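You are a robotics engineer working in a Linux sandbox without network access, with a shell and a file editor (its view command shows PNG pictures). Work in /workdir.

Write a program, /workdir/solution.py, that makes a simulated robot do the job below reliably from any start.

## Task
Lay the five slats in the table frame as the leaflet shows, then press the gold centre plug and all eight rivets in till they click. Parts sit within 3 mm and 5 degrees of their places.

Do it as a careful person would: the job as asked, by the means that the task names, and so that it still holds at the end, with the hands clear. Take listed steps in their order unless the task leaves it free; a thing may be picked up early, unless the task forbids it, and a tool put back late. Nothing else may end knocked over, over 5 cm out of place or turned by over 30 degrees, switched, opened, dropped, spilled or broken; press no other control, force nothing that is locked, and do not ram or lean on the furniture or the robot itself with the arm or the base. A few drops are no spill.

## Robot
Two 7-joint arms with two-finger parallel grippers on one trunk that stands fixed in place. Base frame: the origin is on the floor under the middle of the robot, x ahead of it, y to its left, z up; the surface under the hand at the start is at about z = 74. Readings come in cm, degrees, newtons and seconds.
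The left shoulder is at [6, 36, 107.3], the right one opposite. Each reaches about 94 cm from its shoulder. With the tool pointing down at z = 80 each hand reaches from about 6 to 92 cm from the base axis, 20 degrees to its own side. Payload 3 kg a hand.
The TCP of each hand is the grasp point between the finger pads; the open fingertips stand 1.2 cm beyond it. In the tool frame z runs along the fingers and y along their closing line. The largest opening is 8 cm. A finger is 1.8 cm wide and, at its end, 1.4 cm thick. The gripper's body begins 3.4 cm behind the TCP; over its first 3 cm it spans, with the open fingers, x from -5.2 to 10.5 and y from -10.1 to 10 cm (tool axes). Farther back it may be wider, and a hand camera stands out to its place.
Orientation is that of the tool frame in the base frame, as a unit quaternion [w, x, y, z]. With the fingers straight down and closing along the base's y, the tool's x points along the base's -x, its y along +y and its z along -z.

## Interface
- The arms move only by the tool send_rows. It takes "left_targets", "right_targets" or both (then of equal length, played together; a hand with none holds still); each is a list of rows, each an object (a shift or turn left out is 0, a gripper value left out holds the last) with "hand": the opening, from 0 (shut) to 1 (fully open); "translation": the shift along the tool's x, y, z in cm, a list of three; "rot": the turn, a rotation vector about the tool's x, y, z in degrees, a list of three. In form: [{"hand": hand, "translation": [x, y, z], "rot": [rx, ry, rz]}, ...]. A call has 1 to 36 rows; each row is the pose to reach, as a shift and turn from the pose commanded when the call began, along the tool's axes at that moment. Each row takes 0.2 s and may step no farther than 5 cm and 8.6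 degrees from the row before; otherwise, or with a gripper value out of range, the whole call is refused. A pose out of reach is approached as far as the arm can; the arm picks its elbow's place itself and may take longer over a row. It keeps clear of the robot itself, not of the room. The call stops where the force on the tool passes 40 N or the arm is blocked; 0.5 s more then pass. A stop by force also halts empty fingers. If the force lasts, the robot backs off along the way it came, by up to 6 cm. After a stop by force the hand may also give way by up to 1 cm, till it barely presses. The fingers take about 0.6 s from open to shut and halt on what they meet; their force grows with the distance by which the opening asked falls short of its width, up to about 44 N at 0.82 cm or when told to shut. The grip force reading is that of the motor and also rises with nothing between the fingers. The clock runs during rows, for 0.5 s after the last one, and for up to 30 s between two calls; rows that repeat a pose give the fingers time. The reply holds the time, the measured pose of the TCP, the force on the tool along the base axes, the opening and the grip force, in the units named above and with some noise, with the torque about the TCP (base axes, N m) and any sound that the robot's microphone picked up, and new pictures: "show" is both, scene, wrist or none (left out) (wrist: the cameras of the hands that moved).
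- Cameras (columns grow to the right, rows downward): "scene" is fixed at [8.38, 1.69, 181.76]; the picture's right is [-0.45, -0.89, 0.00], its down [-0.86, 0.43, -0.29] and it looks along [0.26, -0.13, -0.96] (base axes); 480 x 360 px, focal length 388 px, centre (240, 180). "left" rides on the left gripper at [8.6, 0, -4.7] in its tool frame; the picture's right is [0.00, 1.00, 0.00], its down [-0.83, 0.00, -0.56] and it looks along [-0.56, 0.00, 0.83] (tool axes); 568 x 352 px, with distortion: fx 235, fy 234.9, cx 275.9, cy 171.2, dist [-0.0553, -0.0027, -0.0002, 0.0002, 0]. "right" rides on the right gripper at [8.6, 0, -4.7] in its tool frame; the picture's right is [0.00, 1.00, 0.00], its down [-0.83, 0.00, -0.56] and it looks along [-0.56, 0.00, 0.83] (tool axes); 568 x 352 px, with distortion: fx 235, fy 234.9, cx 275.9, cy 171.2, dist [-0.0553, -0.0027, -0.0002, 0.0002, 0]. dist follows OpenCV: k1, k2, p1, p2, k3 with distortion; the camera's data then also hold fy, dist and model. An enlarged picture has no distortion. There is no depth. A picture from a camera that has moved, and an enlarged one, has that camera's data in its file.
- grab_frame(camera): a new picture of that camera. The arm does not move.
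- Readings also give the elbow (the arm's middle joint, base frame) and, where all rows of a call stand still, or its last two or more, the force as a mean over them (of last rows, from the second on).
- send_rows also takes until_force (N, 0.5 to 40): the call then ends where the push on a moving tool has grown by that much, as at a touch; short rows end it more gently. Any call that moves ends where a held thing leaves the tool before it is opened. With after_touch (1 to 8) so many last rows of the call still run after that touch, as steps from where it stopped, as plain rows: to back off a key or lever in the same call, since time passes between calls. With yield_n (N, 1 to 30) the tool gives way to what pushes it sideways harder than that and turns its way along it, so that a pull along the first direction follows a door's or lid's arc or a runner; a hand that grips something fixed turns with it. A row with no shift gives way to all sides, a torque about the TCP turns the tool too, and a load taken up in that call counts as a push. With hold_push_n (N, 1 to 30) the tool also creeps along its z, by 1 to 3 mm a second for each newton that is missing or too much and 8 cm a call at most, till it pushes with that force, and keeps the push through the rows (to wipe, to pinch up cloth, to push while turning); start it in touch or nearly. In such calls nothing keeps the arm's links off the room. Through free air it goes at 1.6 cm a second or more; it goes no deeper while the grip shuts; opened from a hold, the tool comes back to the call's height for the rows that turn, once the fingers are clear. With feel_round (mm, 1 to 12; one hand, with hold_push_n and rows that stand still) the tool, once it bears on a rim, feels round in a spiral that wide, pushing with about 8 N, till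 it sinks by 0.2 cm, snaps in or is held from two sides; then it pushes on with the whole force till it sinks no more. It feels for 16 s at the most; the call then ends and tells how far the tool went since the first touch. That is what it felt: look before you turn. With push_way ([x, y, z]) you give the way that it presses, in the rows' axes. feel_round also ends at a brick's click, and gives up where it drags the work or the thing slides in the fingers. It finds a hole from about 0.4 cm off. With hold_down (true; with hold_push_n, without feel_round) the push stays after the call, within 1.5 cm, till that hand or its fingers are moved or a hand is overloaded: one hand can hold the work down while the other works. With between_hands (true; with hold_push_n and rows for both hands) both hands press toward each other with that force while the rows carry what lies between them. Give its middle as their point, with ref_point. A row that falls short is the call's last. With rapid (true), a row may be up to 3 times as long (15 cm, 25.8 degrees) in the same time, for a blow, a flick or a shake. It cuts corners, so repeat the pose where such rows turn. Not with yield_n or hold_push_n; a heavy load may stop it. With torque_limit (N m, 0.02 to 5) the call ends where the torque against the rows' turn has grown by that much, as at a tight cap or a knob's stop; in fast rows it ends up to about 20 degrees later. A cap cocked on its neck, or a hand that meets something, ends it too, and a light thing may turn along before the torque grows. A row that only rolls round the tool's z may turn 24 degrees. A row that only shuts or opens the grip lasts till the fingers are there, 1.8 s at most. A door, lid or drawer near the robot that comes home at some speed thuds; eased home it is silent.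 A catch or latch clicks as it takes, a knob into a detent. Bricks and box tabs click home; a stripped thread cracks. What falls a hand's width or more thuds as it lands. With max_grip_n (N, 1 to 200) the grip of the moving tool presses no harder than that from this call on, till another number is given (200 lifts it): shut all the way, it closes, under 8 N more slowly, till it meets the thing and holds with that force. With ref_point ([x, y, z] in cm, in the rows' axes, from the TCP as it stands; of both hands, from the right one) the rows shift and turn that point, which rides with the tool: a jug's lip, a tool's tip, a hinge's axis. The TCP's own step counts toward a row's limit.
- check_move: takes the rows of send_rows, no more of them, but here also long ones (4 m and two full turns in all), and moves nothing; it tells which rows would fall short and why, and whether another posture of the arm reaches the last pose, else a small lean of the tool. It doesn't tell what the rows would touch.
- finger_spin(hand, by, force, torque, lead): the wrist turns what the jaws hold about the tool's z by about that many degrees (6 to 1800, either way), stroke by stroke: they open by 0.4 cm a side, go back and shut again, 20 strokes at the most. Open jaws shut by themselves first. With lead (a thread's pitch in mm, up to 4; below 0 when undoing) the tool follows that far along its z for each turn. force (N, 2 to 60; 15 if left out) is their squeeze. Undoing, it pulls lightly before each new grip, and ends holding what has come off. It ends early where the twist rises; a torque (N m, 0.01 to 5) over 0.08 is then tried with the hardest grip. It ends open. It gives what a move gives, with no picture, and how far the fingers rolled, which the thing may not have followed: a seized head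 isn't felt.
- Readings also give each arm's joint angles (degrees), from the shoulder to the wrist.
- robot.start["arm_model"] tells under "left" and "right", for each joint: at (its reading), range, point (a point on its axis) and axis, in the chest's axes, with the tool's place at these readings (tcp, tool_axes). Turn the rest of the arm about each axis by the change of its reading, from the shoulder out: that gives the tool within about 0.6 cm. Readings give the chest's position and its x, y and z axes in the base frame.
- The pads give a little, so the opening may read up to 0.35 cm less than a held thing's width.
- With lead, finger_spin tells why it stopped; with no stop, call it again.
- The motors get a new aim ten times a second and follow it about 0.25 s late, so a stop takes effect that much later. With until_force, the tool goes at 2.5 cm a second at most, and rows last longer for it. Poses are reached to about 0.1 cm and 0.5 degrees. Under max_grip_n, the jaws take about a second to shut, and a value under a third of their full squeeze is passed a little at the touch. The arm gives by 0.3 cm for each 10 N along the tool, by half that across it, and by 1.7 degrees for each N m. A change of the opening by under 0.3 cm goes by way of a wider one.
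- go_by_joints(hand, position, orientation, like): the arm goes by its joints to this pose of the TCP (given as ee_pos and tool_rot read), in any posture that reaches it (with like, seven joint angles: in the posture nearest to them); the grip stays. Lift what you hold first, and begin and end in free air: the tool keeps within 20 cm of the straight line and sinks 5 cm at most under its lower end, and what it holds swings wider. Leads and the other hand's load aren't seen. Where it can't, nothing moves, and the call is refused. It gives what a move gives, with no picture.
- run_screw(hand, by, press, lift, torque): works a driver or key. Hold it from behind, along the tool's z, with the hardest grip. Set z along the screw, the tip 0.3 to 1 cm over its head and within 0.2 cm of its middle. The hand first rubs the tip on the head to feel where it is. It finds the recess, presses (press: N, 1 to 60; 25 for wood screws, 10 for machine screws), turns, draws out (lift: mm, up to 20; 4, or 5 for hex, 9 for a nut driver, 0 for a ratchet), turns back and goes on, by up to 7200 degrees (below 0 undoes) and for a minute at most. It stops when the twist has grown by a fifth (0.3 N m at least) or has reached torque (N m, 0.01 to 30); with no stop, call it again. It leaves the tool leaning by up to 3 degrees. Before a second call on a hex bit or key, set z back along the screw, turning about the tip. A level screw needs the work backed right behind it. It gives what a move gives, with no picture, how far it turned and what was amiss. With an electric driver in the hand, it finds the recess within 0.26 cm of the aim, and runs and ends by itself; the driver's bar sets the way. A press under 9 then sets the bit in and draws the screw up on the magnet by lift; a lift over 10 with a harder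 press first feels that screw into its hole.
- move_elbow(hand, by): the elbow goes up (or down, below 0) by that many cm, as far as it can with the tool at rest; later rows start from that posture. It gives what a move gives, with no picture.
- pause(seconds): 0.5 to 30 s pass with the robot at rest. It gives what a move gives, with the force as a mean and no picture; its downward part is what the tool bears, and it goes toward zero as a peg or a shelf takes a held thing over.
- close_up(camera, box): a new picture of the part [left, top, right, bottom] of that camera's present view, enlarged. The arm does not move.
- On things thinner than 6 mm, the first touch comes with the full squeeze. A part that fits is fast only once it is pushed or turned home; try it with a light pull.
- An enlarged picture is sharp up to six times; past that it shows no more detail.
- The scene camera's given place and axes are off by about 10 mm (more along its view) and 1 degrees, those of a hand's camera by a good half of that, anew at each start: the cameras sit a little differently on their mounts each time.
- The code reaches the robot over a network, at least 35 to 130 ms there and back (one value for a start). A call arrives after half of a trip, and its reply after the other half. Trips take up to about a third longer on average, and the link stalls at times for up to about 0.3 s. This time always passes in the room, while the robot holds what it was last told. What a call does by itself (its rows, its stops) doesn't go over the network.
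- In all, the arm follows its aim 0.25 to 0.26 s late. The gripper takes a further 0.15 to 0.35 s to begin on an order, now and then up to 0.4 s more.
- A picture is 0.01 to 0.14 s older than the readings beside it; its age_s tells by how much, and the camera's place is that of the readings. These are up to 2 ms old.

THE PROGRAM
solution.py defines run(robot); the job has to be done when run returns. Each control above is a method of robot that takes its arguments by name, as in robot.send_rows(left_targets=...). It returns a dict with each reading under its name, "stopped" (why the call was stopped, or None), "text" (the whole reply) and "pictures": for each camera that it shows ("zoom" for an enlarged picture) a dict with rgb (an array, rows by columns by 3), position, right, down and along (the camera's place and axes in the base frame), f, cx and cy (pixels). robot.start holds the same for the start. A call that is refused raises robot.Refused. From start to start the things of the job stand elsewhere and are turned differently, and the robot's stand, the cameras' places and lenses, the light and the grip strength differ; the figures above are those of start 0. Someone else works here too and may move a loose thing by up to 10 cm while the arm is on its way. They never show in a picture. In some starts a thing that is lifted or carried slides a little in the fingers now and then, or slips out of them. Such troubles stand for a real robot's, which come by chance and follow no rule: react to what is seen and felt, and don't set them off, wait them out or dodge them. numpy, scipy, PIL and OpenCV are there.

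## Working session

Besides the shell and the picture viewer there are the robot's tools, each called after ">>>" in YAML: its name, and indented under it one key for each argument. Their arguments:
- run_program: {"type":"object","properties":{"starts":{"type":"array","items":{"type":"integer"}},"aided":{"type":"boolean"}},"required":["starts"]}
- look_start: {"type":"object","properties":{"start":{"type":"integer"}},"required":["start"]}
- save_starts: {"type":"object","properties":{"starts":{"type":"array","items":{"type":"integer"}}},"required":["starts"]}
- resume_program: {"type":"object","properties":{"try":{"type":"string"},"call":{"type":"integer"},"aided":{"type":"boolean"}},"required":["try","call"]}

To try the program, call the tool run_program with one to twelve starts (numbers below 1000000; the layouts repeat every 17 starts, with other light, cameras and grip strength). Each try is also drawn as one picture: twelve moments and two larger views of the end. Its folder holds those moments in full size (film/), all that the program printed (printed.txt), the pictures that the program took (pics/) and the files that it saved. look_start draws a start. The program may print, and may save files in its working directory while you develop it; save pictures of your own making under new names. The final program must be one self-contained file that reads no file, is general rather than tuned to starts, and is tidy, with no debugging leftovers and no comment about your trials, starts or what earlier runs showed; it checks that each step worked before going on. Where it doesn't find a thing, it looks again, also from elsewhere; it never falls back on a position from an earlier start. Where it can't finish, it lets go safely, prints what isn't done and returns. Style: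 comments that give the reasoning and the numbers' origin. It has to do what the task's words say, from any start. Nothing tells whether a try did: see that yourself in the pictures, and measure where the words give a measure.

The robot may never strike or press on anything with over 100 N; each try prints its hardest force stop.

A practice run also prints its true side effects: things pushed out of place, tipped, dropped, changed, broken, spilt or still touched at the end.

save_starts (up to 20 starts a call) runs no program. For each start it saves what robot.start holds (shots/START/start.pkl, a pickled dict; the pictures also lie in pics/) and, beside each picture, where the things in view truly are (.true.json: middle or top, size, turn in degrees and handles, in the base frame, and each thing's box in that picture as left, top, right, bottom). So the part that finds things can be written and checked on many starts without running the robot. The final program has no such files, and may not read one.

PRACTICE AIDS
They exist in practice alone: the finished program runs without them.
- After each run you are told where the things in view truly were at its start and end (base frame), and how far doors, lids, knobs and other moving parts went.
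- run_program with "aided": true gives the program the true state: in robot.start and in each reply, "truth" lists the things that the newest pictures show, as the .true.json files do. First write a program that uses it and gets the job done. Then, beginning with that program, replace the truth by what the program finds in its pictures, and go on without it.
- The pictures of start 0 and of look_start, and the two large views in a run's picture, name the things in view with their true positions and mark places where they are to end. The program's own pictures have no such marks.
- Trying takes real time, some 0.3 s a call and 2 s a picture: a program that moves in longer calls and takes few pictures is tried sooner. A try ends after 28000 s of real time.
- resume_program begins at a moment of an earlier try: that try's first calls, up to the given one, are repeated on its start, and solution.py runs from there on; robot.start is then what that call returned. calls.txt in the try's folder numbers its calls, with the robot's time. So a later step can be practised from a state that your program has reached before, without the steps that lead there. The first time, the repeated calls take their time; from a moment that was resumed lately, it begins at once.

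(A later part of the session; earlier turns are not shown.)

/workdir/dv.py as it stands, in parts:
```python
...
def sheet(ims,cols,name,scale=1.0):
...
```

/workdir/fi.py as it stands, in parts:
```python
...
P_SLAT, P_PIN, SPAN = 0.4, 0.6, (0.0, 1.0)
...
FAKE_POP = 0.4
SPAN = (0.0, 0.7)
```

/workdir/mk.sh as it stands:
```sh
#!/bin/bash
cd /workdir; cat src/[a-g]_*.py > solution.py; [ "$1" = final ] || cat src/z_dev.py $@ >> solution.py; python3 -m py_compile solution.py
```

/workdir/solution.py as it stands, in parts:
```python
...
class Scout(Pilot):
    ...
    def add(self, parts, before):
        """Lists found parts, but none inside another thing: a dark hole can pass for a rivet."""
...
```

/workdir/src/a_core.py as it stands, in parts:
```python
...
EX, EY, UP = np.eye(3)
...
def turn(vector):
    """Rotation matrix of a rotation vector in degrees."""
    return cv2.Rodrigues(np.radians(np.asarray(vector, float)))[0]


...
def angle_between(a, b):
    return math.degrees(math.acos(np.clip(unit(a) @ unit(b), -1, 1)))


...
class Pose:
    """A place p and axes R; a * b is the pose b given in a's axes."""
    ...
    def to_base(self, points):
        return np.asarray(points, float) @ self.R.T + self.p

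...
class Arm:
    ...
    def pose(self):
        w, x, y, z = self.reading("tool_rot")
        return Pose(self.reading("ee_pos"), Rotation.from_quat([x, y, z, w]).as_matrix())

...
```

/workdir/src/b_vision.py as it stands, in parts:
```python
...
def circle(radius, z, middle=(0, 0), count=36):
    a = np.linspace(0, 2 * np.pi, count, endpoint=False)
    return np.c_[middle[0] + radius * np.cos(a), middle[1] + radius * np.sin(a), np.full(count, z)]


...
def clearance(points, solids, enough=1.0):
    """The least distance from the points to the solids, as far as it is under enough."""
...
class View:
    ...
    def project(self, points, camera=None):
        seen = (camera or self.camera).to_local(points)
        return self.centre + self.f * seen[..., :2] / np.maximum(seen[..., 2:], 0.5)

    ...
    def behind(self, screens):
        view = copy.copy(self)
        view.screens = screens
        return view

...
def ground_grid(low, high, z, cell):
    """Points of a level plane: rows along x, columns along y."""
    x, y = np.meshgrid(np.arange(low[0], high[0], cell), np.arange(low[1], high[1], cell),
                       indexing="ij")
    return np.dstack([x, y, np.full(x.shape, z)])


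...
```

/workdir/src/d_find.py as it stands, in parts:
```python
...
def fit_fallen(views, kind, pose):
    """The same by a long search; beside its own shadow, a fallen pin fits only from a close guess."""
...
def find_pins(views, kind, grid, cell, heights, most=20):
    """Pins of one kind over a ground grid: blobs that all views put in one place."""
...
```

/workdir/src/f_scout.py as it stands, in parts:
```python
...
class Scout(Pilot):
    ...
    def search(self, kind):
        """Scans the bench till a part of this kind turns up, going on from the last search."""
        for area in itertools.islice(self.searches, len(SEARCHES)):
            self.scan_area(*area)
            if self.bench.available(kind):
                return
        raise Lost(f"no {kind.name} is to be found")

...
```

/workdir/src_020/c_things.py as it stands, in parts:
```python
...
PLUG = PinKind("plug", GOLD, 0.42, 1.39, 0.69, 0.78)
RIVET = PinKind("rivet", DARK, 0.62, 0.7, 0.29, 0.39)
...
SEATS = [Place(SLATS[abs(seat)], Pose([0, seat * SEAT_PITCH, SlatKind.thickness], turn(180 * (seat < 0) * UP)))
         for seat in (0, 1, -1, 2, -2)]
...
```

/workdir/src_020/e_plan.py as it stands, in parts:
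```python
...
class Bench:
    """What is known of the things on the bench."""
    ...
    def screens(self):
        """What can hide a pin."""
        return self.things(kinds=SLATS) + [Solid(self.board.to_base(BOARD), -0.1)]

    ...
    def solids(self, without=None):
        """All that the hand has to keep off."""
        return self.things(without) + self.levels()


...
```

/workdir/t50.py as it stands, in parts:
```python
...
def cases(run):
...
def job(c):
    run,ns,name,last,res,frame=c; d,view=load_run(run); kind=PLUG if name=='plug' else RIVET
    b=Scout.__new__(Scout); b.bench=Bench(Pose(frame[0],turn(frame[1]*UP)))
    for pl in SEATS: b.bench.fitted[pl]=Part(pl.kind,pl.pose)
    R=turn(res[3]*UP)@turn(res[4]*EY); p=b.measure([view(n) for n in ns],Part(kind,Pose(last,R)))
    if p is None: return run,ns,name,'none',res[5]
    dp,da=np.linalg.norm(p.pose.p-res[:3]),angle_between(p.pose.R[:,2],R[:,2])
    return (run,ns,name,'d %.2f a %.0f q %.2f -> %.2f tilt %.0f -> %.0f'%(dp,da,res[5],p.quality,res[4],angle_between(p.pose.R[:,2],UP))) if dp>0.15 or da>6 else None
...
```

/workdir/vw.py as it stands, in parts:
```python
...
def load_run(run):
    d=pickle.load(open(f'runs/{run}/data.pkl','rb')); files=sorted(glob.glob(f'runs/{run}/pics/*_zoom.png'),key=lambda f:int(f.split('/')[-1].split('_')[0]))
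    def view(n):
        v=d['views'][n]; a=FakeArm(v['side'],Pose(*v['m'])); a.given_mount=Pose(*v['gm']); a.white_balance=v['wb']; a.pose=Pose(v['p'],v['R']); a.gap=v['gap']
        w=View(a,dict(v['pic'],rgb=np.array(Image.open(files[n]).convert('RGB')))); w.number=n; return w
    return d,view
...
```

```bash
cd /workdir; grep -h '< measure <\(rivet\|plug\).* a[-0-9]*/' runs/01[5-9]*/log.txt runs/02*/log.txt | wc -l; grep -c '> measure \[' runs/019*/log.txt | head -3;  grep -n -A60 '> measure \[v58' runs/020_start108/log.txt | grep -v '~ fit' | head -4 | cut -c1-200; cat > t51.py <<'E'
from t50 import *
c=[c for c in cases('020_start108') if c[1][0]==58][0]; print(c)
run,ns,name,last,res,frame=c; d,view=load_run(run); kind=PLUG
b=Bench(Pose(frame[0],turn(frame[1]*UP)))
views=[view(n).behind(b.screens()) for n in ns]
grid=ground_grid(last-2.5,last+2.5,last[2],0.15)
for p in find_pins(views,kind,grid,0.15,np.arange(-1.2,1.3,0.3),most=3): print(p.pose.p,p.pose.R[:,2],p.quality,clearance(p.core,b.solids()))
p=fit_fallen(views,kind,Pose(last)); print(p.pose.p,p.pose.R[:,2],p.quality,clearance(p.pose.to_base(kind.corners),b.solids()))
E
python3 t51.py
```

```text
5
runs/019_start11/log.txt:31
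runs/019_start12/log.txt:28
runs/019_start13/log.txt:46
753:  > measure [v58, v59] <plug P[ 81.83 -34.61  75.35] y0.7 l32.7 a121/33 q0.72 f1>
754-  < measure <plug P[ 81.76 -34.7   75.42] y-19.5 l69.7 a179/70 q0.95 f0>  cpu 0.4
755- < locate [<plug P[ 81.76 -34.7   75.42] y-19.5 l69.7 a179/70 q0.72 f1>, [v58, v59]]  cpu 1.3
756- > accept_pin <plug P[ 81.76 -34.7   75.42] y-19.5 l69.7 a179/70 q0.72 f1>
('020_start108', (58, 59), 'plug', array([ 81.83, -34.61,  75.35]), array([ 81.76, -34.7 ,  75.42, 179.  ,  70.  ,   0.95]), (array([55.98, -3.01, 78.45]), 0.1))
[ 81.79 -34.7   75.38] [-0.94  0.01  0.35] 0.941747572815534 -0.656212086155513
```

```bash
cd /workdir; python3 - <<'E'
s=open('t50.py').read()
s=s.replace("""r' y\\S+ l\\S+ a(\\S+)/(\\d+) q(\\S+)',L[j])
            if mm:""","""r' y(\\S+) l(\\S+) (?:a\\S+ )?q(\\S+)',L[j])
            if mm and float(mm[5])>15:""")
s=s.replace("    for pl in SEATS: b.bench","    b.bench.leaflet=Pose([120,0,74])\n    for pl in SEATS: b.bench")
s=s.replace("dp,da=np.linalg.norm(p.pose.p-res[:3]),angle_between(p.pose.R[:,2],R[:,2])","t=angle_between(p.pose.R[:,2],UP); dp,da=np.linalg.norm(p.pose.p-res[:3]),abs(min(t,180-t)-res[4])")
open('t50.py','w').write(s)
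E
time python3 t50.py
```

```text
57 cases
019_start13 (113, 114) rivet none 0.88
real	0m47.102s
user	1m22.722s
sys	0m0.785s
```

```bash
cd /workdir; grep -A400 '> measure \[v113' runs/019_start13/log.txt | grep -v '~ fit' | head -2 | cut -c1-200; cat > t51.py <<'E'
from t50 import *
c=[c for c in cases('019_start13') if c[1][0]==113][0]
run,ns,name,last,res,frame=c; d,view=load_run(run); kind=RIVET
b=Bench(Pose(frame[0],turn(frame[1]*UP))); b.leaflet=Pose([120,0,74]); print(b.frame.p)
views=[view(n).behind(b.screens()) for n in ns]
grid=ground_grid(last-2.5,last+2.5,last[2],0.15)
for p in find_pins(views,kind,grid,0.15,np.arange(-1.2,1.3,0.3),most=3): print(p.pose.p,p.pose.R[:,2],p.quality,clearance(p.core,b.solids()))
p=fit_fallen(views,kind,Pose(last)); print(p.pose.p,p.pose.R[:,2],p.quality,clearance(p.pose.to_base(kind.corners),b.solids()))
E
python3 t51.py
```

```text
  > measure [v113, v114] <rivet P[ 54.67 -25.74  75.75] y-49.9 l78.5 q0.87 f2>
  < measure <rivet P[ 55.91 -26.63  75.8 ] y-40.1 l79.5 q0.88 f0>  cpu 7.9
[45.96 -7.98 78.4 ]
[ 55.91 -26.63  75.8 ] [0.67 0.72 0.18] 0.8767123287671232 0.8028269765834182
[ 55.67 -26.67  75.96] [-0.74  0.1   0.67] 0.6481481481481481 -0.5476562223331172
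```

```bash
cd /workdir; cat fi.py; cat t38.py | head -30; grep -h -B3 'left the tool\|HEARD \[.thud' runs/02*/log.txt | grep '> hover\|HEARD\|left the tool' | cut -c1-110 | head -20
```

```text
# ---- practice only: drop parts on purpose on the way, to exercise the recovery
_hover = Builder.hover
def _dropping_hover(self, arm, height, area):
    if 'rng' not in _state: _state['rng'] = np.random.default_rng(int(abs(self.robot.controls.start['left_ee_pos'][0] * 1000))); _state['dropped'] = set()
    rng = _state['rng']; key = len(self.bench.fitted)
    if key not in _state['dropped'] and arm.holds(arm.held.kind):
        _state['dropped'].add(key)
        goal, _ = self.delivery(arm, arm.held, self.bench.solids())
        if goal and rng.random() < (P_SLAT if arm.held.kind in SLATS else P_PIN):
            tool = Pose(self.bench.frame.to_base(goal[2].pose.p) + height * UP, goal[1].R) * arm.held.pose.inverse()
            first, *stations = self.route(arm, tool, None) + [tool]
            arm.move(first, rest=0)
            way = arm.way(stations, step=2.0); k = max(1, int(len(way) * rng.uniform(*SPAN)))
            arm.straighten(); arm.play(way[:k]); at = self.bench.frame.to_local(arm.pose.p)
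            print('trying: DROP', arm.held.kind.name, at.round(1))
            arm.play((way[k:] + way[-1:] * 3)[:3], arm.gap + 0.6); arm.fingers(0, rows=4)
    return _hover(self, arm, height, area)
Builder.hover = _dropping_hover
P_SLAT, P_PIN, SPAN = 0.4, 0.6, (0.0, 1.0)
# once, pretend that a pin has popped, and that it snaps again at the third press
_inspect = Builder.inspect
def _popping_inspect(self):
    if FAKE_POP and 'popped' not in _state and _state['rng'].random() < FAKE_POP:
        _state['popped'] = 0; self.robot.sounds.append('pop'); print('trying: FAKE POP')
    return _inspect(self)
Builder.inspect = _popping_inspect
_press = Builder.press
def _counting_press(self, place, heard):
    _press(self, place, heard)
    if 'popped' in _state:
        _state['popped'] += 1
        if _state['popped'] == 3: self.robot.sounds.append('snap')
Builder.press = _counting_press
FAKE_POP = 0.4
SPAN = (0.0, 0.7)
import re,glob,collections
S=collections.defaultdict(lambda:[0,0]); per=collections.defaultdict(lambda:[0,0])
for f in sorted(glob.glob('runs/01[3-9]_start*/log.txt')+glob.glob('runs/02*_start*/log.txt')):
    L=open(f).read().splitlines()
    idx=[i for i,l in enumerate(L) if '> pick' in l]+[len(L)]
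    for a,b in zip(idx,idx[1:]):
        m=re.search(r'> pick <(\w+).*? l(\S+) q.*Grip\(P\[(.*?)\] y\S+ l(\S+) open (\S+)',L[a]); 
        seg=L[a:b]; end=next((k for k,l in enumerate(seg) if '> fit_next' in l),len(seg)); seg=seg[:end]
        if any('DROP' in l or '!! pick' in l for l in seg): continue
        slip=any('left the tool' in l for l in seg) or any('no longer square' in l for l in seg)
        p=[float(x) for x in m[3].split()]
        if m[1] in('rivet','plug'):
            t='stem' if p[2]>2 else 'rough' if any('> set_down' in l for l in seg) and not any('> set_pin' in l for l in seg) else ('up' if float(m[2])<15 else 'lying')+' d%.2f s%.2f'%(p[2],abs(p[0]))
            t=m[1]+' '+t
        else: t='slat'
        S[t][0]+=1; S[t][1]+=slip; k=f.split('start')[1].split('/')[0]; per[k][0]+=1; per[k][1]+=slip
for k in sorted(S): print(k,S[k])
print({k:v for k,v in sorted(per.items(),key=lambda x:int(x[0]))})
   . t275   l 5 [65.95 29.23 79.29] y-0 l0 F [ 0.2 -0.2 -0.7] gap 0.00 el [ 31.  32. 129.] q [  9  35  -3 114 
   !! pick stopped in row 5 (left hand): the held thing left the tool; the commanded pose is now the measured 
  !! take stopped in row 5 (left hand): the held thing left the tool; the commanded pose is now the measured o
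 !! fit_next stopped in row 5 (left hand): the held thing left the tool; the commanded pose is now the measure
trying again: stopped in row 5 (left hand): the held thing left the tool; the commanded pose is now the measur
  > hover right 4.70 [1.50, 2.50, 1.50]
   . t506  HEARD ['thud'] r 2 [ 55.87 -37.35  86.38] y0 l0 F [ 0.4 -0.9 -0.1] gap 0.00 el [ 21. -36. 136.] q [
   . t507   r 8 [ 55.92 -36.79  86.36] y0 l0 F [-0.1  0.7 -0.2] gap 0.00 el [ 21. -36. 136.] q [ -1  13   0 13
   !! hover stopped in row 2 (right hand): the held thing left the tool; the commanded pose is now the measure
  !! set_pin stopped in row 2 (right hand): the held thing left the tool; the commanded pose is now the measur
 !! fit_next stopped in row 2 (right hand): the held thing left the tool; the commanded pose is now the measur
trying again: stopped in row 2 (right hand): the held thing left the tool; the commanded pose is now the measu
```

```bash
cd /workdir; python3 - <<'E'
s=open('fi.py').read()
s=s.replace("(P_SLAT if arm.held.kind in SLATS else P_PIN)","(P_SLAT if arm.held.kind in SLATS else 1 if arm.held.kind is PLUG else P_PIN)")
s+="P_SLAT, P_PIN, SPAN, FAKE_POP = 0.25, 0.35, (0.0, 0.3), 0\n"
open('fi2.py','w').write(s)
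E
./mk.sh fi2.py
```

```text
(no output)
```

>>> run_program:
  starts: [120,121,123,124,126,129,130,132]
  aided: true

```text
start 120: the program ran to its end; ended at 1444 s after 947 calls; force stops 0; side effects: none; picture: runs/022_start120/film.png
truly, at the start (base frame, cm): long teak slat middle [61.0, 27.2, 75.8], turned -90.0 degrees; middling teak slat middle [61.0, 34.2, 75.8], turned 90.0 degrees; middling teak slat middle [61.0, -13.2, 75.8], turned -90.0 degrees; short teak slat middle [61.0, 41.2, 75.8], turned 90.0 degrees; short teak slat middle [61.0, -20.2, 75.8], turned -90.0 degrees; black push rivet middle [62.1, 56.1, 75.5], turned 149.0 degrees; black push rivet middle [50.4, 55.6, 75.5], turned -55.0 degrees; black push rivet middle [56.4, 56.1, 75.5], turned 2.0 degrees; black push rivet middle [61.3, 51.9, 75.5], turned -64.0 degrees; black push rivet middle [56.1, -38.7, 75.5], turned -80.0 degrees; black push rivet middle [62.5, -36.6, 75.5], turned 110.0 degrees; black push rivet middle [45.6, -22.4, 76.6], turned -76.0 degrees; black push rivet middle [52.8, -37.8, 75.5], turned 30.0 degrees; gold centre plug middle [62.3, -30.5, 76.7], turned 76.0 degrees; side table frame middle [61.0, 7.0, 77.1], turned -90.0 degrees; table job board middle [61.0, 7.0, 75.7], turned -90.0 degrees
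truly, at the end (base frame, cm): long teak slat middle [61.0, 7.0, 79.2], turned -90.0 degrees; middling teak slat middle [61.1, 12.5, 79.2], turned 90.0 degrees; middling teak slat middle [61.0, 1.5, 79.2], turned -90.0 degrees; short teak slat middle [61.0, 18.0, 79.2], turned 90.0 degrees; short teak slat middle [61.0, -4.0, 79.2], turned -90.0 degrees; black push rivet middle [55.8, 1.5, 79.3], turned 89.0 degrees; black push rivet middle [66.2, 18.0, 79.3], turned -85.0 degrees; black push rivet middle [55.8, 18.0, 79.3], turned -59.0 degrees; black push rivet middle [55.8, 12.5, 79.3], turned -139.0 degrees; black push rivet middle [55.8, -4.0, 79.3], turned -80.0 degrees; black push rivet middle [66.2, 12.5, 79.3], turned 171.0 degrees; black push rivet middle [66.2, -4.0, 79.3], turned -76.0 degrees; black push rivet middle [66.2, 1.5, 79.3], turned 27.0 degrees; gold centre plug middle [61.0, 7.0, 79.3], turned 174.0 degrees
trying: DROP long slat [-0.  15.5  8.1]
trying again: the long slat is no longer square in the fingers
trying: DROP middling slat [  0.  -19.4   8.1]
trying again: the middling slat is no longer square in the fingers
trying: DROP plug [  1.4 -36.2   8. ]
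trying again: the plug is no longer square in the fingers
trying again: the plug had to be moved for a better grip
trying: DROP rivet [ -4.  -43.    8.1]
trying again: the rivet is no longer square in the fingers
done: all slats laid, all pins home
pictures 124 calls 823 snaps 9 other sounds []

start 121: the program ran to its end; ended at 1809 s after 1183 calls; force stops 0; side effects: none; picture: runs/022_start121/film.png
truly, at the start (base frame, cm): long teak slat middle [61.0, 22.2, 75.8], turned -90.0 degrees; middling teak slat middle [61.0, 29.2, 75.8], turned 90.0 degrees; middling teak slat middle [61.0, -18.2, 75.8], turned -90.0 degrees; short teak slat middle [61.0, 36.2, 75.8], turned 90.0 degrees; short teak slat middle [61.0, -25.2, 75.8], turned -90.0 degrees; black push rivet middle [71.0, 48.3, 75.5], turned -157.0 degrees; black push rivet middle [61.2, 49.3, 75.5], turned 65.0 degrees; black push rivet middle [77.8, 31.4, 76.6], turned -85.0 degrees; black push rivet middle [53.7, 50.2, 75.5], turned 110.0 degrees; black push rivet middle [77.5, -36.2, 76.6], turned -46.0 degrees; black push rivet middle [47.3, -23.9, 76.6], turned -174.0 degrees; black push rivet middle [63.6, -41.8, 75.5], turned -87.0 degrees; black push rivet middle [54.2, -37.4, 76.6], turned 60.0 degrees; gold centre plug middle [46.0, -27.7, 76.6], turned -175.0 degrees; side table frame middle [61.0, 2.0, 77.1], turned -90.0 degrees; table job board middle [61.0, 2.0, 75.7], turned -90.0 degrees
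truly, at the end (base frame, cm): long teak slat middle [60.9, 2.0, 79.2], turned 90.0 degrees; middling teak slat middle [61.0, 7.5, 79.2], turned 90.0 degrees; middling teak slat middle [61.1, -3.5, 79.2], turned -90.0 degrees; short teak slat middle [61.0, 13.0, 79.2], turned 90.0 degrees; short teak slat middle [61.1, -9.0, 79.2], turned -90.0 degrees; black push rivet middle [55.8, 7.5, 79.3], turned -173.0 degrees; black push rivet middle [55.8, 13.0, 79.3], turned 65.0 degrees; black push rivet middle [55.8, -3.5, 79.3], turned -84.0 degrees; black push rivet middle [66.2, 13.0, 79.3], turned 116.0 degrees; black push rivet middle [66.2, -3.5, 79.3], turned 38.0 degrees; black push rivet middle [55.8, -9.0, 79.3], turned -174.0 degrees; black push rivet middle [66.2, 7.5, 79.3], turned -172.0 degrees; black push rivet middle [66.2, -9.0, 79.3], turned 2.0 degrees; gold centre plug middle [61.0, 2.0, 79.3], turned 178.0 degrees
trying: DROP long slat [-0.1 17.6  8.1]
trying again: the long slat is no longer square in the fingers
trying again: the long slat had to be moved for a better grip
trying again: the long slat had to be moved for a better grip
trying: DROP middling slat [-0.  22.3  7.9]
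trying again: the middling slat is no longer square in the fingers
trying again: the middling slat is not where it was
trying again: the middling slat is not where it was
trying: DROP middling slat [ -0.  -17.3   7.9]
trying again: the middling slat is no longer square in the fingers
trying: DROP plug [-11.9 -23.6   7.9]
trying again: the plug is no longer square in the fingers
trying again: the plug does not go into the slat
trying: DROP rivet [ 13.6 -30.    8. ]
trying again: the rivet is no longer square in the fingers
trying: DROP rivet [  1.4 -39.1   8.1]
trying again: the rivet is no longer square in the fingers
trying again: the rivet had to be moved for a better grip
done: all slats laid, all pins home
pictures 165 calls 1018 snaps 9 other sounds [" ['thud'"]

start 123: the program ran to its end; ended at 1673 s after 1114 calls; force stops 0; side effects: none; picture: runs/022_start123/film.png
truly, at the start (base frame, cm): long teak slat middle [46.0, 12.2, 75.8], turned -90.0 degrees; middling teak slat middle [46.0, 19.2, 75.8], turned 90.0 degrees; middling teak slat middle [44.3, -26.4, 75.8], turned -90.0 degrees; short teak slat middle [46.0, 26.2, 75.8], turned 90.0 degrees; short teak slat middle [46.0, -35.2, 75.8], turned -90.0 degrees; black push rivet middle [36.1, 34.5, 76.6], turned -178.0 degrees; black push rivet middle [60.0, 31.5, 76.6], turned 34.0 degrees; black push rivet middle [29.2, 16.9, 76.6], turned 128.0 degrees; black push rivet middle [41.8, 41.3, 75.5], turned -167.0 degrees; black push rivet middle [56.1, -49.9, 76.6], turned -172.0 degrees; black push rivet middle [62.7, -33.2, 76.6], turned 19.0 degrees; black push rivet middle [32.9, -32.0, 76.6], turned -101.0 degrees; black push rivet middle [54.5, -46.9, 76.6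], turned -79.0 degrees; gold centre plug middle [47.9, -55.1, 75.5], turned -159.0 degrees; side table frame middle [46.0, -8.0, 77.1], turned -90.0 degrees; table leaflet middle [78.2, -4.6, 87.3], turned -97.0 degrees
truly, at the end (base frame, cm): long teak slat middle [46.0, -8.0, 79.2], turned -90.0 degrees; middling teak slat middle [46.0, -2.5, 79.2], turned 90.0 degrees; middling teak slat middle [46.0, -13.4, 79.2], turned -90.0 degrees; short teak slat middle [46.0, 3.0, 79.2], turned 90.0 degrees; short teak slat middle [46.0, -19.0, 79.2], turned -90.0 degrees; black push rivet middle [40.8, -2.5, 79.3], turned 54.0 degrees; black push rivet middle [40.8, 3.0, 79.3], turned 28.0 degrees; black push rivet middle [51.2, -2.5, 79.3], turned 158.0 degrees; black push rivet middle [51.2, 3.0, 79.3], turned -113.0 degrees; black push rivet middle [40.8, -13.5, 79.3], turned -172.0 degrees; black push rivet middle [51.2, -13.5, 79.3], turned 23.0 degrees; black push rivet middle [51.2, -19.0, 79.3], turned -101.0 degrees; black push rivet middle [40.8, -19.0, 79.3], turned -19.0 degrees; gold centre plug middle [46.0, -8.0, 79.3], turned 146.0 degrees
trying: DROP plug [  1.7 -44.1   8.1]
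trying again: the plug is no longer square in the fingers
trying again: the plug had to be moved for a better grip
trying: DROP rivet [ 9.5 32.4  7.9]
trying again: the rivet is no longer square in the fingers
trying: DROP rivet [-9.6 41.4  8. ]
trying again: the rivet is no longer square in the fingers
trying again: the rivet had to be moved for a better grip
trying again: the rivet had to be moved for a better grip
trying again: the rivet is not where it was
done: all slats laid, all pins home
pictures 139 calls 975 snaps 9 other sounds []

start 124: the program ran to its end; ended at 1451 s after 954 calls; force stops 0; side effects: none; picture: runs/022_start124/film.png
truly, at the start (base frame, cm): long teak slat middle [66.0, 22.2, 75.8], turned -90.0 degrees; middling teak slat middle [66.0, 29.2, 75.8], turned 90.0 degrees; middling teak slat middle [66.0, -18.2, 75.8], turned -90.0 degrees; short teak slat middle [60.5, 50.1, 75.1], turned 72.0 degrees; short teak slat middle [66.0, -25.2, 75.8], turned -90.0 degrees; black push rivet middle [82.1, 29.2, 76.6], turned 157.0 degrees; black push rivet middle [50.1, 42.2, 76.6], turned -162.0 degrees; black push rivet middle [67.7, 36.2, 76.6], turned -105.0 degrees; black push rivet middle [81.0, 40.5, 76.6], turned -144.0 degrees; black push rivet middle [62.2, -46.9, 75.5], turned -118.0 degrees; black push rivet middle [68.0, -45.0, 75.5], turned -40.0 degrees; black push rivet middle [63.3, -39.7, 76.6], turned 176.0 degrees; black push rivet middle [77.5, -39.6, 76.6], turned -168.0 degrees; gold centre plug middle [57.2, -42.6, 75.5], turned 50.0 degrees; side table frame middle [66.0, 2.0, 77.1], turned -90.0 degrees; table job board middle [66.0, 2.0, 75.7], turned -90.0 degrees
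truly, at the end (base frame, cm): long teak slat middle [65.9, 2.0, 79.2], turned -90.0 degrees; middling teak slat middle [66.1, 7.5, 79.2], turned 90.0 degrees; middling teak slat middle [66.0, -3.5, 79.2], turned -90.0 degrees; short teak slat middle [66.0, 13.0, 79.2], turned 90.0 degrees; short teak slat middle [66.1, -9.0, 79.2], turned -90.0 degrees; black push rivet middle [60.8, 7.5, 79.3], turned 163.0 degrees; black push rivet middle [60.8, 13.0, 79.3], turned -165.0 degrees; black push rivet middle [71.2, 13.0, 79.3], turned -8.0 degrees; black push rivet middle [60.8, -3.5, 79.3], turned 141.0 degrees; black push rivet middle [71.2, -3.5, 79.3], turned -118.0 degrees; black push rivet middle [71.2, 7.5, 79.3], turned -31.0 degrees; black push rivet middle [60.8, -9.0, 79.3], turned 173.0 degrees; black push rivet middle [71.2, -9.0, 79.3], turned -168.0 degrees; gold centre plug middle [66.0, 2.0, 79.3], turned -10.0 degrees
trying: DROP plug [ -8.3 -41.8   8.1]
trying again: the plug is no longer square in the fingers
trying: DROP rivet [ -2.9 -38.8   8. ]
trying again: the rivet is no longer square in the fingers
trying: DROP rivet [ 1.7 33.4  8. ]
trying again: the rivet is no longer square in the fingers
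trying: DROP rivet [14.5 37.7  7.9]
trying again: the rivet is no longer square in the fingers
trying again: the rivet had to be moved for a better grip
trying again: the rivet had to be moved for a better grip
done: all slats laid, all pins home
pictures 127 calls 827 snaps 9 other sounds []

start 126: the program ran to its end; ended at 1682 s after 1124 calls; force stops 0; side effects: none; picture: runs/022_start126/film.png
truly, at the start (base frame, cm): long teak slat middle [56.0, 22.2, 75.8], turned -90.0 degrees; middling teak slat middle [56.0, 29.2, 75.8], turned 90.0 degrees; middling teak slat middle [56.0, -18.2, 75.8], turned -90.0 degrees; short teak slat middle [56.0, 36.2, 75.8], turned 90.0 degrees; short teak slat middle [56.0, -25.2, 75.8], turned -90.0 degrees; black push rivet middle [61.8, 51.2, 75.5], turned -114.0 degrees; black push rivet middle [67.6, 49.6, 75.5], turned -51.0 degrees; black push rivet middle [41.0, 36.5, 76.6], turned 55.0 degrees; black push rivet middle [70.2, 36.6, 76.6], turned 61.0 degrees; black push rivet middle [59.6, -42.0, 75.5], turned 40.0 degrees; black push rivet middle [53.6, -30.0, 76.6], turned 94.0 degrees; black push rivet middle [68.9, -29.0, 76.6], turned 72.0 degrees; black push rivet middle [39.7, -34.3, 76.6], turned -12.0 degrees; gold centre plug middle [46.9, -38.8, 76.6], turned -165.0 degrees; side table frame middle [56.0, 2.0, 77.1], turned -90.0 degrees; table job board middle [56.0, 2.0, 75.7], turned -90.0 degrees
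truly, at the end (base frame, cm): long teak slat middle [56.0, 2.0, 79.2], turned -90.0 degrees; middling teak slat middle [55.9, 7.5, 79.2], turned 90.0 degrees; middling teak slat middle [56.0, -3.5, 79.2], turned -90.0 degrees; short teak slat middle [56.0, 13.0, 79.2], turned 90.0 degrees; short teak slat middle [55.9, -9.0, 79.2], turned -90.0 degrees; black push rivet middle [50.8, 7.5, 79.3], turned -60.0 degrees; black push rivet middle [50.8, -3.5, 79.3], turned -51.0 degrees; black push rivet middle [61.2, 13.0, 79.3], turned 55.0 degrees; black push rivet middle [50.8, 13.0, 79.3], turned 67.0 degrees; black push rivet middle [50.8, -9.0, 79.3], turned 43.0 degrees; black push rivet middle [61.2, 7.5, 79.3], turned -1.0 degrees; black push rivet middle [61.2, -9.0, 79.3], turned -59.0 degrees; black push rivet middle [61.2, -3.5, 79.3], turned -90.0 degrees; gold centre plug middle [56.0, 2.0, 79.3], turned 94.0 degrees
trying: DROP long slat [-0.  15.6  7.9]
trying again: the long slat is no longer square in the fingers
trying again: the middling slat is not where it was
trying again: the middling slat is not where it was
trying: DROP plug [ -8. -36.   8.]
trying again: the plug is no longer square in the fingers
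trying: DROP rivet [ 12.4 -30.2   8. ]
trying again: the rivet is no longer square in the fingers
trying: DROP rivet [-13.3 -32.2   8. ]
trying again: the rivet is no longer square in the fingers
trying: DROP rivet [ -2.7 -30.8   8. ]
trying again: the rivet is no longer square in the fingers
trying: DROP rivet [11.2 30.9  8.1]
trying again: the rivet is no longer square in the fingers
trying again: stopped in row 4 (left hand): the held thing left the tool
done: all slats laid, all pins home
pictures 155 calls 969 snaps 9 other sounds []

start 129: the program ran to its end; ended at 1301 s after 898 calls; force stops 0; side effects: none; picture: runs/022_start129/film.png
truly, at the start (base frame, cm): long teak slat middle [61.0, 27.2, 75.8], turned -90.0 degrees; middling teak slat middle [73.7, 36.9, 75.8], turned 89.0 degrees; middling teak slat middle [61.0, -13.2, 75.8], turned -90.0 degrees; short teak slat middle [46.1, 52.2, 75.6], turned 180.0 degrees; short teak slat middle [61.0, -20.2, 75.8], turned -90.0 degrees; black push rivet middle [59.1, 50.9, 75.5], turned -65.0 degrees; black push rivet middle [48.8, 32.4, 76.6], turned -65.0 degrees; black push rivet middle [76.3, 51.0, 75.5], turned 128.0 degrees; black push rivet middle [60.1, 54.0, 75.5], turned -18.0 degrees; black push rivet middle [75.6, -33.1, 76.6], turned 130.0 degrees; black push rivet middle [68.9, -34.3, 76.6], turned -138.0 degrees; black push rivet middle [61.1, -40.3, 75.5], turned -110.0 degrees; black push rivet middle [57.8, -24.9, 76.6], turned -133.0 degrees; gold centre plug middle [55.8, -37.1, 75.5], turned 134.0 degrees; side table frame middle [61.0, 7.0, 77.1], turned -90.0 degrees; table job board middle [61.0, 7.0, 75.7], turned -90.0 degrees
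truly, at the end (base frame, cm): long teak slat middle [60.9, 7.0, 79.2], turned -90.0 degrees; middling teak slat middle [61.1, 12.5, 79.2], turned 90.0 degrees; middling teak slat middle [61.0, 1.5, 79.2], turned -90.0 degrees; short teak slat middle [60.9, 18.1, 79.2], turned 90.0 degrees; short teak slat middle [61.0, -4.0, 79.2], turned -90.0 degrees; black push rivet middle [55.8, 1.5, 79.3], turned -80.0 degrees; black push rivet middle [55.8, 12.5, 79.3], turned -63.0 degrees; black push rivet middle [55.8, 18.0, 79.3], turned 161.0 degrees; black push rivet middle [66.2, 18.0, 79.3], turned -67.0 degrees; black push rivet middle [66.2, -4.0, 79.3], turned 134.0 degrees; black push rivet middle [66.2, 12.5, 79.3], turned -138.0 degrees; black push rivet middle [66.2, 1.5, 79.3], turned -113.0 degrees; black push rivet middle [55.8, -4.0, 79.3], turned 138.0 degrees; gold centre plug middle [61.0, 7.0, 79.3], turned 179.0 degrees
trying: DROP long slat [ 0.1 15.6  8.3]
trying again: the long slat is no longer square in the fingers
trying: DROP plug [ -4.9 -41.4   7.8]
trying again: the plug is no longer square in the fingers
trying: DROP rivet [11.7 38.3  7.9]
trying again: the rivet is no longer square in the fingers
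trying: DROP rivet [-2.1 42.8  8. ]
trying again: the rivet is no longer square in the fingers
done: all slats laid, all pins home
pictures 121 calls 777 snaps 9 other sounds []

start 130: the program ran to its end; ended at 2079 s after 1290 calls; force stops 0; side effects: none; picture: runs/022_start130/film.png
truly, at the start (base frame, cm): long teak slat middle [51.0, 17.2, 75.8], turned -90.0 degrees; middling teak slat middle [51.0, 24.2, 75.8], turned 90.0 degrees; middling teak slat middle [51.0, -23.2, 75.8], turned -90.0 degrees; short teak slat middle [44.5, 32.6, 75.8], turned 94.0 degrees; short teak slat middle [51.0, -30.2, 75.8], turned -90.0 degrees; black push rivet middle [58.6, 47.2, 75.5], turned -141.0 degrees; black push rivet middle [47.7, 43.5, 75.5], turned -155.0 degrees; black push rivet middle [58.3, 30.0, 76.6], turned -178.0 degrees; black push rivet middle [53.3, 41.1, 75.5], turned 130.0 degrees; black push rivet middle [46.5, -43.5, 76.6], turned -129.0 degrees; black push rivet middle [63.5, -40.5, 76.6], turned -149.0 degrees; black push rivet middle [59.5, -45.0, 76.6], turned 4.0 degrees; black push rivet middle [39.7, -35.5, 76.6], turned 76.0 degrees; gold centre plug middle [54.0, -50.1, 75.5], turned 43.0 degrees; side table frame middle [51.0, -3.0, 77.1], turned -90.0 degrees; table leaflet middle [81.9, -1.5, 87.3], turned -93.0 degrees
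truly, at the end (base frame, cm): long teak slat middle [51.0, -3.0, 79.2], turned -90.0 degrees; middling teak slat middle [51.1, 2.5, 79.2], turned 90.0 degrees; middling teak slat middle [51.0, -8.5, 79.2], turned -90.0 degrees; short teak slat middle [50.9, 8.0, 79.2], turned 90.0 degrees; short teak slat middle [51.1, -14.1, 79.2], turned -90.0 degrees; black push rivet middle [56.2, 8.0, 79.3], turned 144.0 degrees; black push rivet middle [45.8, 2.5, 79.3], turned -153.0 degrees; black push rivet middle [45.8, 8.0, 79.3], turned -176.0 degrees; black push rivet middle [45.8, -8.5, 79.3], turned 103.0 degrees; black push rivet middle [56.2, -14.0, 79.3], turned -130.0 degrees; black push rivet middle [56.2, 2.5, 79.3], turned -149.0 degrees; black push rivet middle [45.8, -14.0, 79.3], turned 15.0 degrees; black push rivet middle [56.2, -8.5, 79.3], turned 76.0 degrees; gold centre plug middle [51.0, -3.0, 79.3], turned -113.0 degrees
trying: DROP middling slat [-0.2 26.   7.9]
trying again: the middling slat is no longer square in the fingers
trying: DROP plug [  2.9 -46.1   8. ]
trying again: the plug is no longer square in the fingers
trying again: the plug had to be moved for a better grip
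trying again: the plug is not where it was
trying again: the plug had to be moved for a better grip
trying again: the plug had to be moved for a better grip
trying: DROP rivet [  6.5 -37.5   8. ]
trying again: the rivet is no longer square in the fingers
trying again: the rivet had to be moved for a better grip
trying: DROP rivet [ 5.  29.   8.1]
trying again: the rivet is no longer square in the fingers
trying: DROP rivet [ 0.5 31.7  8.1]
trying again: the rivet is no longer square in the fingers
done: all slats laid, all pins home
pictures 158 calls 1132 snaps 9 other sounds [" ['thud'"]

start 132: the program ran to its end; ended at 1760 s after 1177 calls; force stops 0; side effects: none; picture: runs/022_start132/film.png
truly, at the start (base frame, cm): long teak slat middle [46.0, 12.2, 75.8], turned -90.0 degrees; middling teak slat middle [46.0, 19.2, 75.8], turned 90.0 degrees; middling teak slat middle [46.0, -28.2, 75.8], turned -90.0 degrees; short teak slat middle [57.3, 40.8, 74.7], turned -90.0 degrees; short teak slat middle [46.0, -35.2, 75.8], turned -90.0 degrees; black push rivet middle [56.6, 29.0, 76.6], turned 132.0 degrees; black push rivet middle [41.3, 25.6, 76.6], turned -109.0 degrees; black push rivet middle [62.2, -33.8, 76.6], turned 106.0 degrees; black push rivet middle [29.5, -39.8, 76.6], turned 24.0 degrees; black push rivet middle [46.5, -54.0, 75.5], turned -178.0 degrees; black push rivet middle [59.1, -34.3, 76.6], turned 168.0 degrees; gold centre plug middle [54.3, -51.8, 75.5], turned -60.0 degrees; table leaflet middle [78.4, 2.1, 87.3], turned -79.0 degrees; side table frame middle [46.0, -8.0, 77.1], turned -90.0 degrees; table job board middle [46.0, -8.0, 75.7], turned -90.0 degrees
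truly, at the end (base frame, cm): long teak slat middle [45.9, -8.0, 79.2], turned -90.0 degrees; middling teak slat middle [46.0, -2.5, 79.2], turned 90.0 degrees; middling teak slat middle [46.0, -13.5, 79.2], turned -90.0 degrees; short teak slat middle [46.0, 3.0, 79.2], turned 90.0 degrees; short teak slat middle [46.0, -19.0, 79.2], turned -90.0 degrees; black push rivet middle [51.2, -2.5, 79.3], turned 6.0 degrees; black push rivet middle [40.8, -2.5, 79.3], turned 101.0 degrees; black push rivet middle [40.8, 3.0, 79.3], turned -119.0 degrees; black push rivet middle [51.2, 3.0, 79.3], turned -64.0 degrees; black push rivet middle [40.8, -13.5, 79.3], turned 106.0 degrees; black push rivet middle [51.2, -19.0, 79.3], turned 46.0 degrees; black push rivet middle [51.2, -13.5, 79.3], turned -177.0 degrees; black push rivet middle [40.8, -19.0, 79.3], turned 124.0 degrees; gold centre plug middle [46.0, -8.0, 79.3], turned -135.0 degrees
trying: DROP middling slat [ 3.  26.3  7.9]
trying again: the middling slat is no longer square in the fingers
trying: DROP short slat [10.7 46.5  8. ]
trying again: the short slat is no longer square in the fingers
trying again: the short slat had to be moved for a better grip
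trying: DROP plug [  6.5 -33.2   8. ]
trying again: the plug is no longer square in the fingers
trying: DROP rivet [-15.6 -30.9   7.9]
trying again: the rivet is no longer square in the fingers
trying: DROP rivet [ 15.6 -25.1   8. ]
trying again: the rivet is no longer square in the fingers
trying: DROP rivet [ 8.3 32.6  8. ]
trying again: the rivet is no longer square in the fingers
trying again: the rivet had to be moved for a better grip
trying again: the rivet had to be moved for a better grip
done: all slats laid, all pins home
pictures 150 calls 1027 snaps 9 other sounds [" ['thud'"]
```

```bash
cd /workdir; for r in 022_start121 020_start102; do n=$(grep -n 'find_hole \S* Place\[ *0' runs/$r/log.txt | head -1 | cut -d: -f1); echo $r $n; grep -n '> pick <plug' runs/$r/log.txt | cut -c1-150; sed -n "$((n-40)),$((n+50))p" runs/$r/log.txt | grep 'measure_held\|find_hole\|uf4\|< hover\|# pic' | sed -e 's/ el \[.*q \[[^]]*\]//' -e 's/  */ /g' | cut -c1-125 | tail -17; done
```

```text
022_start121 1532
1399:  > pick <plug P[ 46.02 -27.74  77.65] y0.0 l0.0 q0.75 f1> right Grip(P[0.   0.   0.85] y-149.8 l8.0 open 4.2 c1.1)
1511:  > pick <plug P[ 49.94 -20.12  77.65] y0.0 l0.0 q0.79 f1> right Grip(P[0.   0.   0.85] y180.0 l0.0 open 4.2 c0.0)
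 < find_hole [-0.07 -0.02 1.4 ] cpu 0.1
 . t1033 r 13 [60.59 1.89 83.18] y0 l1 F [ 0.7 0.5 -0.2] gap 2.56 uf4 STOP stopped in row 10 (right hand): the force on the t
 . t1038 r 13 [60.47 1.96 83.34] y0 l1 F [1.3 0.1 0.7] gap 2.56 uf4 STOP stopped in row 7 (right hand): the force on the tool
 . t1041 r 13 [60.81 2.12 83.29] y0 l1 F [ 0.4 0.2 -0.2] gap 2.56 uf4 STOP stopped in row 8 (right hand): the force on the to
 . t1044 r 13 [60.2 1.93 83.43] y1 l1 F [0. 0.4 0. ] gap 2.56 uf4 STOP stopped in row 7 (right hand): the force on the tool c
 . t1048 r 13 [61.08 2.05 83.4 ] y0 l0 F [0. 0.3 0. ] gap 2.56 uf4 STOP stopped in row 7 (right hand): the force on the tool 
 # picture 111 f503
 > measure_held right v111
 ~ fit 475 measure_held [v111] n 109 share 0.98 0.97 d [ 0.01 -0. 0. ] [ 0.15 -2.36 0. ]
 < measure_held None P[-0.29 -0.03 1.03] y-179.8 l2.9 axis [ 2.87 -0.13] cpu 0.0
 < hover [Place[0. 0. 1.8], P[0. 0. 2.05] y-0.0 l0.0, v111] cpu 0.2
 > find_hole v111 Place[0. 0. 1.8]
 ~ fit 476 find_hole [v111] n 125 share 0.98 0.99 d [ 0.04 -0. 0. ] [0. 0. 0.]
 ~ fit 477 find_hole [v111] n 48 share 1.00 1.00 d [0.01 0. 0. ] [0. 0. 0.]
 < find_hole [-0.07 -0.02 1.4 ] cpu 0.1
 . t1058 r 13 [60.81 1.89 82.55] y0 l3 F [-0.8 0.2 -0.7] gap 2.56 uf4 
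 . t1061 r 11 [60.79 1.96 81.59] y0 l3 F [ 1.7 2.2 -0.1] gap 2.56 uf4 
020_start102 775
698:  > pick <plug P[ 29.27 -38.1   77.74] y0.0 l0.0 q0.73 f1> right Grip(P[0.   0.   0.85] y180.0 l24.0 open 4.2 c5.6)
 > measure_held right v55
 ~ fit 229 measure_held [v55] n 63 share 0.92 0.92 d [ 0.01 0.01 -0.01] [ 0. 0.81 -0. ]
 < measure_held None P[-0.24 -0.02 1.15] y-179.8 l34.4 axis [32.41 -0.17] cpu 0.0
 < hover [Place[0. 0. 1.8], P[0. 0. 2.05] y-0.0 l0.0, v55] cpu 1.6
 > find_hole v55 Place[0. 0. 1.8]
 ~ fit 230 find_hole [v55] n 83 share 0.86 0.88 d [ 0.03 -0.02 0. ] [0. 0. 0.]
 ~ fit 231 find_hole [v55] n 48 share 0.77 0.77 d [ 0. -0. 0.] [0. 0. 0.]
 < find_hole [-0.08 -0.04 1.4 ] cpu 0.1
 . t540 r 13 [46.44 -8.02 83.19] y0 l34 F [ 0.3 -0.3 0.2] gap 2.58 uf4 STOP stopped in row 9 (right hand): the force on the t
 . t544 r 13 [46.19 -7.99 83.24] y0 l34 F [ 0.2 -0.9 0.2] gap 2.58 uf4 STOP stopped in row 9 (right hand): the force on the t
 . t547 r 13 [46.55 -7.94 83.16] y0 l34 F [ 0.2 0.1 -0.6] gap 2.58 uf4 STOP stopped in row 8 (right hand): the force on the t
 . t551 r 13 [45.97 -7.97 83.27] y0 l35 F [ 0.5 -0.1 -0.3] gap 2.58 uf4 STOP stopped in row 7 (right hand): the force on the 
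 . t559 r 13 [46.79 -7.99 82.64] y0 l35 F [ 0.5 -0.5 0. ] gap 2.58 uf4 
 . t562 r 11 [46.76 -7.94 82.01] y0 l34 F [ 0.2 1. -0.5] gap 2.57 uf4 STOP stopped in row 8 (right hand): the force on the to
 . t566 r 11 [46.82 -7.98 82. ] y0 l34 F [0.1 0.1 0. ] gap 2.57 uf4 STOP stopped in row 8 (right hand): the force on the tool
 . t570 r 11 [46.55 -7.96 81.74] y1 l34 F [0.9 0.2 0.8] gap 2.58 uf4 
 # picture 56 f493
```

```bash
cd /workdir; sed -n '1511,1534p' runs/022_start121/log.txt | grep 'measure_held\|# pic\|gap' | sed -e 's/ el \[.*q \[[^]]*\]//' -e 's/  */ /g' | cut -c1-125 | tail -9; cat > t52.py <<'E'
from vw import *
import re
def show(run,fits):
    d,view=load_run(run); out=[]
    for n in fits:
        f=d['fits'][n]; v=view(f['views'][0]); im=np.clip(v.rgb*1.3,0,255).astype(np.uint8); pose=Pose(*f['pose']); u=v.project(pose.to_base(f['points']))
        c=u.mean(0); r=100; im=cv2.resize(cv2.getRectSubPix(im,(2*r,2*r),tuple(map(float,c))),None,fx=2,fy=2,interpolation=cv2.INTER_CUBIC)
        for p,h in zip((u-c+r)*2-.5,f['hits']): cv2.circle(im,(int(round(p[0])),int(round(p[1]))),1,(0,255,255) if h else (255,0,0),-1)
        out.append(im)
    return out
L=open('runs/022_start121/log.txt').read().split('\n')[1511:1533]
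ns=[int(re.search(r'fit (\d+)',l)[1]) for l in L if 'measure_held' in l and '~ fit' in l]; print(ns)
sheet(show('022_start121',[ns[0],475])+show('020_start102',[229,231]),4,'a.png')
E
python3 t52.py
```

```text
 . t1021 r 5 [ 49.69 -20.1 78.62] y0 l0 F [-0.9 0.4 0.1] gap 2.55 
 . t1022 r 5 [ 49.8 -20.1 81.22] y0 l0 F [0.4 0.6 0.5] gap 2.55 
 . t1024 r 2 [ 49.97 -20.32 86.47] y0 l0 F [-1.1 0.2 -1.2] gap 2.55 
 . t1026 r 9 [60.75 2.34 86.41] y0 l0 F [0.3 0.2 0.9] gap 2.56 
 . t1027 r 3 [60.77 2.16 85.89] y0 l0 F [-0.5 -0.5 0.4] gap 2.56 
 # picture 110 f494
 > measure_held right v110
 ~ fit 472 measure_held [v110] n 110 share 0.98 0.98 d [-0.05 -0.01 0.07] [-0.28 -0.74 -0. ]
 < measure_held None P[-0.3 -0.03 1.03] y-179.8 l0.6 axis [ 0.51 -0.28] cpu 0.0
[472]
```

View /workdir/my/a.png

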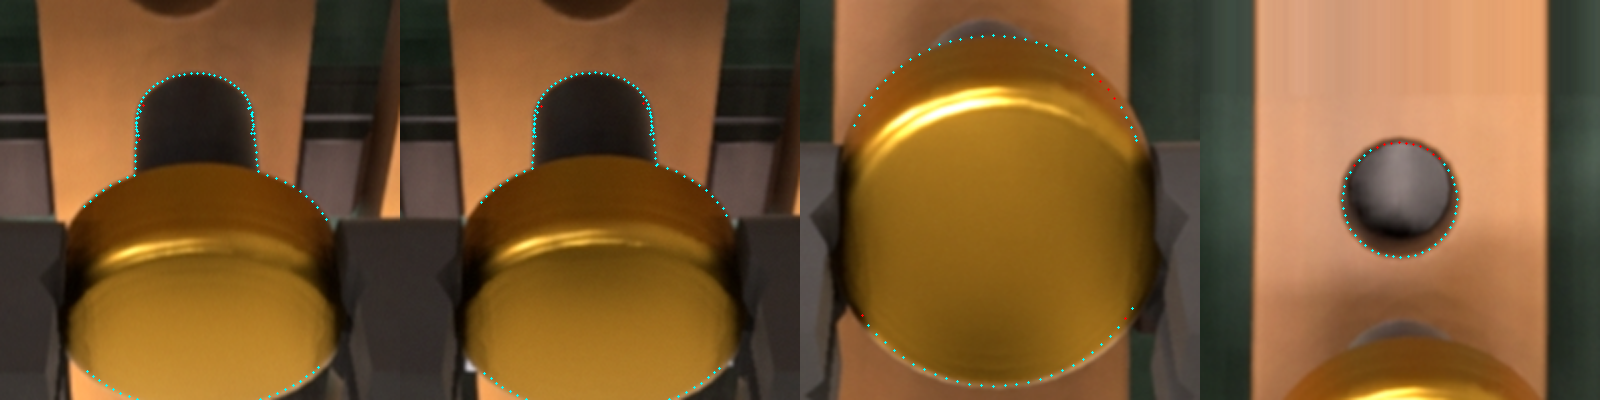

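```bash
cd /workdir; cp -r src src_022; ./mk.sh final; python3 - <<'E'
import ast,re,collections,builtins
src=open('solution.py').read(); tree=ast.parse(src)
uses=collections.Counter()
for n in ast.walk(tree):
    if isinstance(n,ast.Name) and isinstance(n.ctx,ast.Load): uses[n.id]+=1
    if isinstance(n,ast.Attribute) and isinstance(n.ctx,ast.Load): uses[n.attr]+=1
defs=set()
for n in ast.walk(tree):
    if isinstance(n,(ast.FunctionDef,ast.ClassDef)): defs.add(n.name)
    if isinstance(n,ast.Name) and isinstance(n.ctx,ast.Store): defs.add(n.id)
    if isinstance(n,ast.Attribute) and isinstance(n.ctx,ast.Store): defs.add(n.attr)
    if isinstance(n,ast.arg): defs.add(n.arg)
    if isinstance(n,ast.alias): defs.add(n.asname or n.name)
print('unused',[d for d in sorted(defs) if not uses[d] and not d.startswith('__')])
print('undefined',{n.id for n in ast.walk(tree) if isinstance(n,ast.Name) and isinstance(n.ctx,ast.Load)}-defs-set(dir(builtins)))
for f in ast.walk(tree):
    if isinstance(f,ast.FunctionDef):
        st={n.id for n in ast.walk(f) if isinstance(n,ast.Name) and isinstance(n.ctx,ast.Store)}|{a.arg for a in f.args.args}
        ld={n.id for n in ast.walk(f) if isinstance(n,ast.Name) and isinstance(n.ctx,ast.Load)}
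        if st-ld-{'_','self'}: print(f.name,st-ld-{'_','self'})
L=src.split('\n'); print(len(L),'lines; longest',max(map(len,L)),[i+1 for i,l in enumerate(L) if len(l)>110])
print([l.strip() for l in L if re.search(r'open\(|pickle|truth|trial|\brun \d|start \d|TODO|print\(',l)])
E
sed -n '/^# Areas to scan/,/^    def find_bench/p' solution.py; sed -n '/    def set_pin/,/    def accept_pin/p' solution.py
```

```text
unused ['MIDDLING', 'SHORT', '_', 'run']
undefined {'refusal', 'trouble'}
2078 lines; longest 111 [762]
['print("trying again:", trouble)', 'print("gave up:", trouble)', 'print("not done: " + ", ".join(undone) if undone else "done: all slats laid, all pins home")']
# Areas to scan, as x, y and half sizes about the board's middle: from high up, then from closer.
SIDES = [(4, 32, [26, 30]), (4, -32, [26, 30])]
PATCHES = [(x, y, [17, 17]) for y in (46, 22, -22, -46) for x in (-6, 8)]
SEARCHES = [(*area, twist) for twist in (20, -20, 40, -40)
            for area in SIDES + [(0, 0, [20, 20])] + PATCHES * (abs(twist) < 30)]


class Scout(Pilot):
    """Finds the things of the job and keeps the bench's record true."""

    def __init__(self, controls):
        super().__init__(controls)
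        self.troubles = 0  # with the present step
        self.first_views = []  # that the first camera was calibrated on
        self.searches = itertools.cycle(SEARCHES)
        self.frame_lost = False
        self.unsure_at = None  # round this point the record is in doubt

    def find_bench(self):
    def set_pin(self, arm):
        bench, kind = self.bench, arm.held.kind
        place, release, view = self.hover(arm, STEM + 2.6, [1.5, 2.5, 1.5])
        hole, rail_hole, seated = self.find_hole(view, place), place.pose.p, place.pose.p[2]
        heard = len(self.robot.sounds)

        def tool_at(point, height):
            return bench.frame * Pose([*point[:2], seated + height], release.R) * arm.held.pose.inverse()

        # One picture tells least along the line of sight, so a miss is sought that way.
        toward_camera = bench.frame.R.T @ unit(arm.pose.R[:, 0] * [1, 1, 0])
        for offset in (0, 0.2, -0.2, 0.4, -0.4):
            point = hole + offset * toward_camera
            arm.settle_at(tool_at(point, STEM + 0.4), within=0.08)
            arm.move(tool_at(point, STEM - 0.9), step=0.12, until_force=4)
            must_hold(arm)
            if arm.pose.p[2] < tool_at(point, STEM - 0.5).p[2]:
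                break
        else:
            raise Trouble(f"the {kind.name} does not go into the slat")
        # If the two holes differ, the stem now draws the slat's over the rail's.
        rail_hole, way = rail_hole + (point - hole) / 2, EX
        for offset in (0, 0.15, -0.15, 0.3, -0.3):
            point = rail_hole + offset * way
            arm.move(tool_at(point, 1.1), step=0.15, rest=0)
            if not arm.move(tool_at(point, release.p[2] - seated), step=0.1, until_force=4):
                break
            if arm.pose.p[2] < tool_at(point, 0.58).p[2]:  # 0.7 would be on top of the rail
                break
            if not offset:  # give way to the sideways push: going against it can prise a rivet out
                way = np.sign(arm.steady_force() @ bench.frame.R[:, 0]) * EX
        else:
            raise Trouble(f"the {kind.name} does not go into the rail")
        must_hold(arm)
        self.let_go(arm, 0.8)
        bench.fitted[place.slat].pose.p[0] = 0  # the stem has lined the holes up
        bench.fitted[place] = Part(kind, place.pose)
        self.press(place, heard)

    def accept_pin(self, pin):
```

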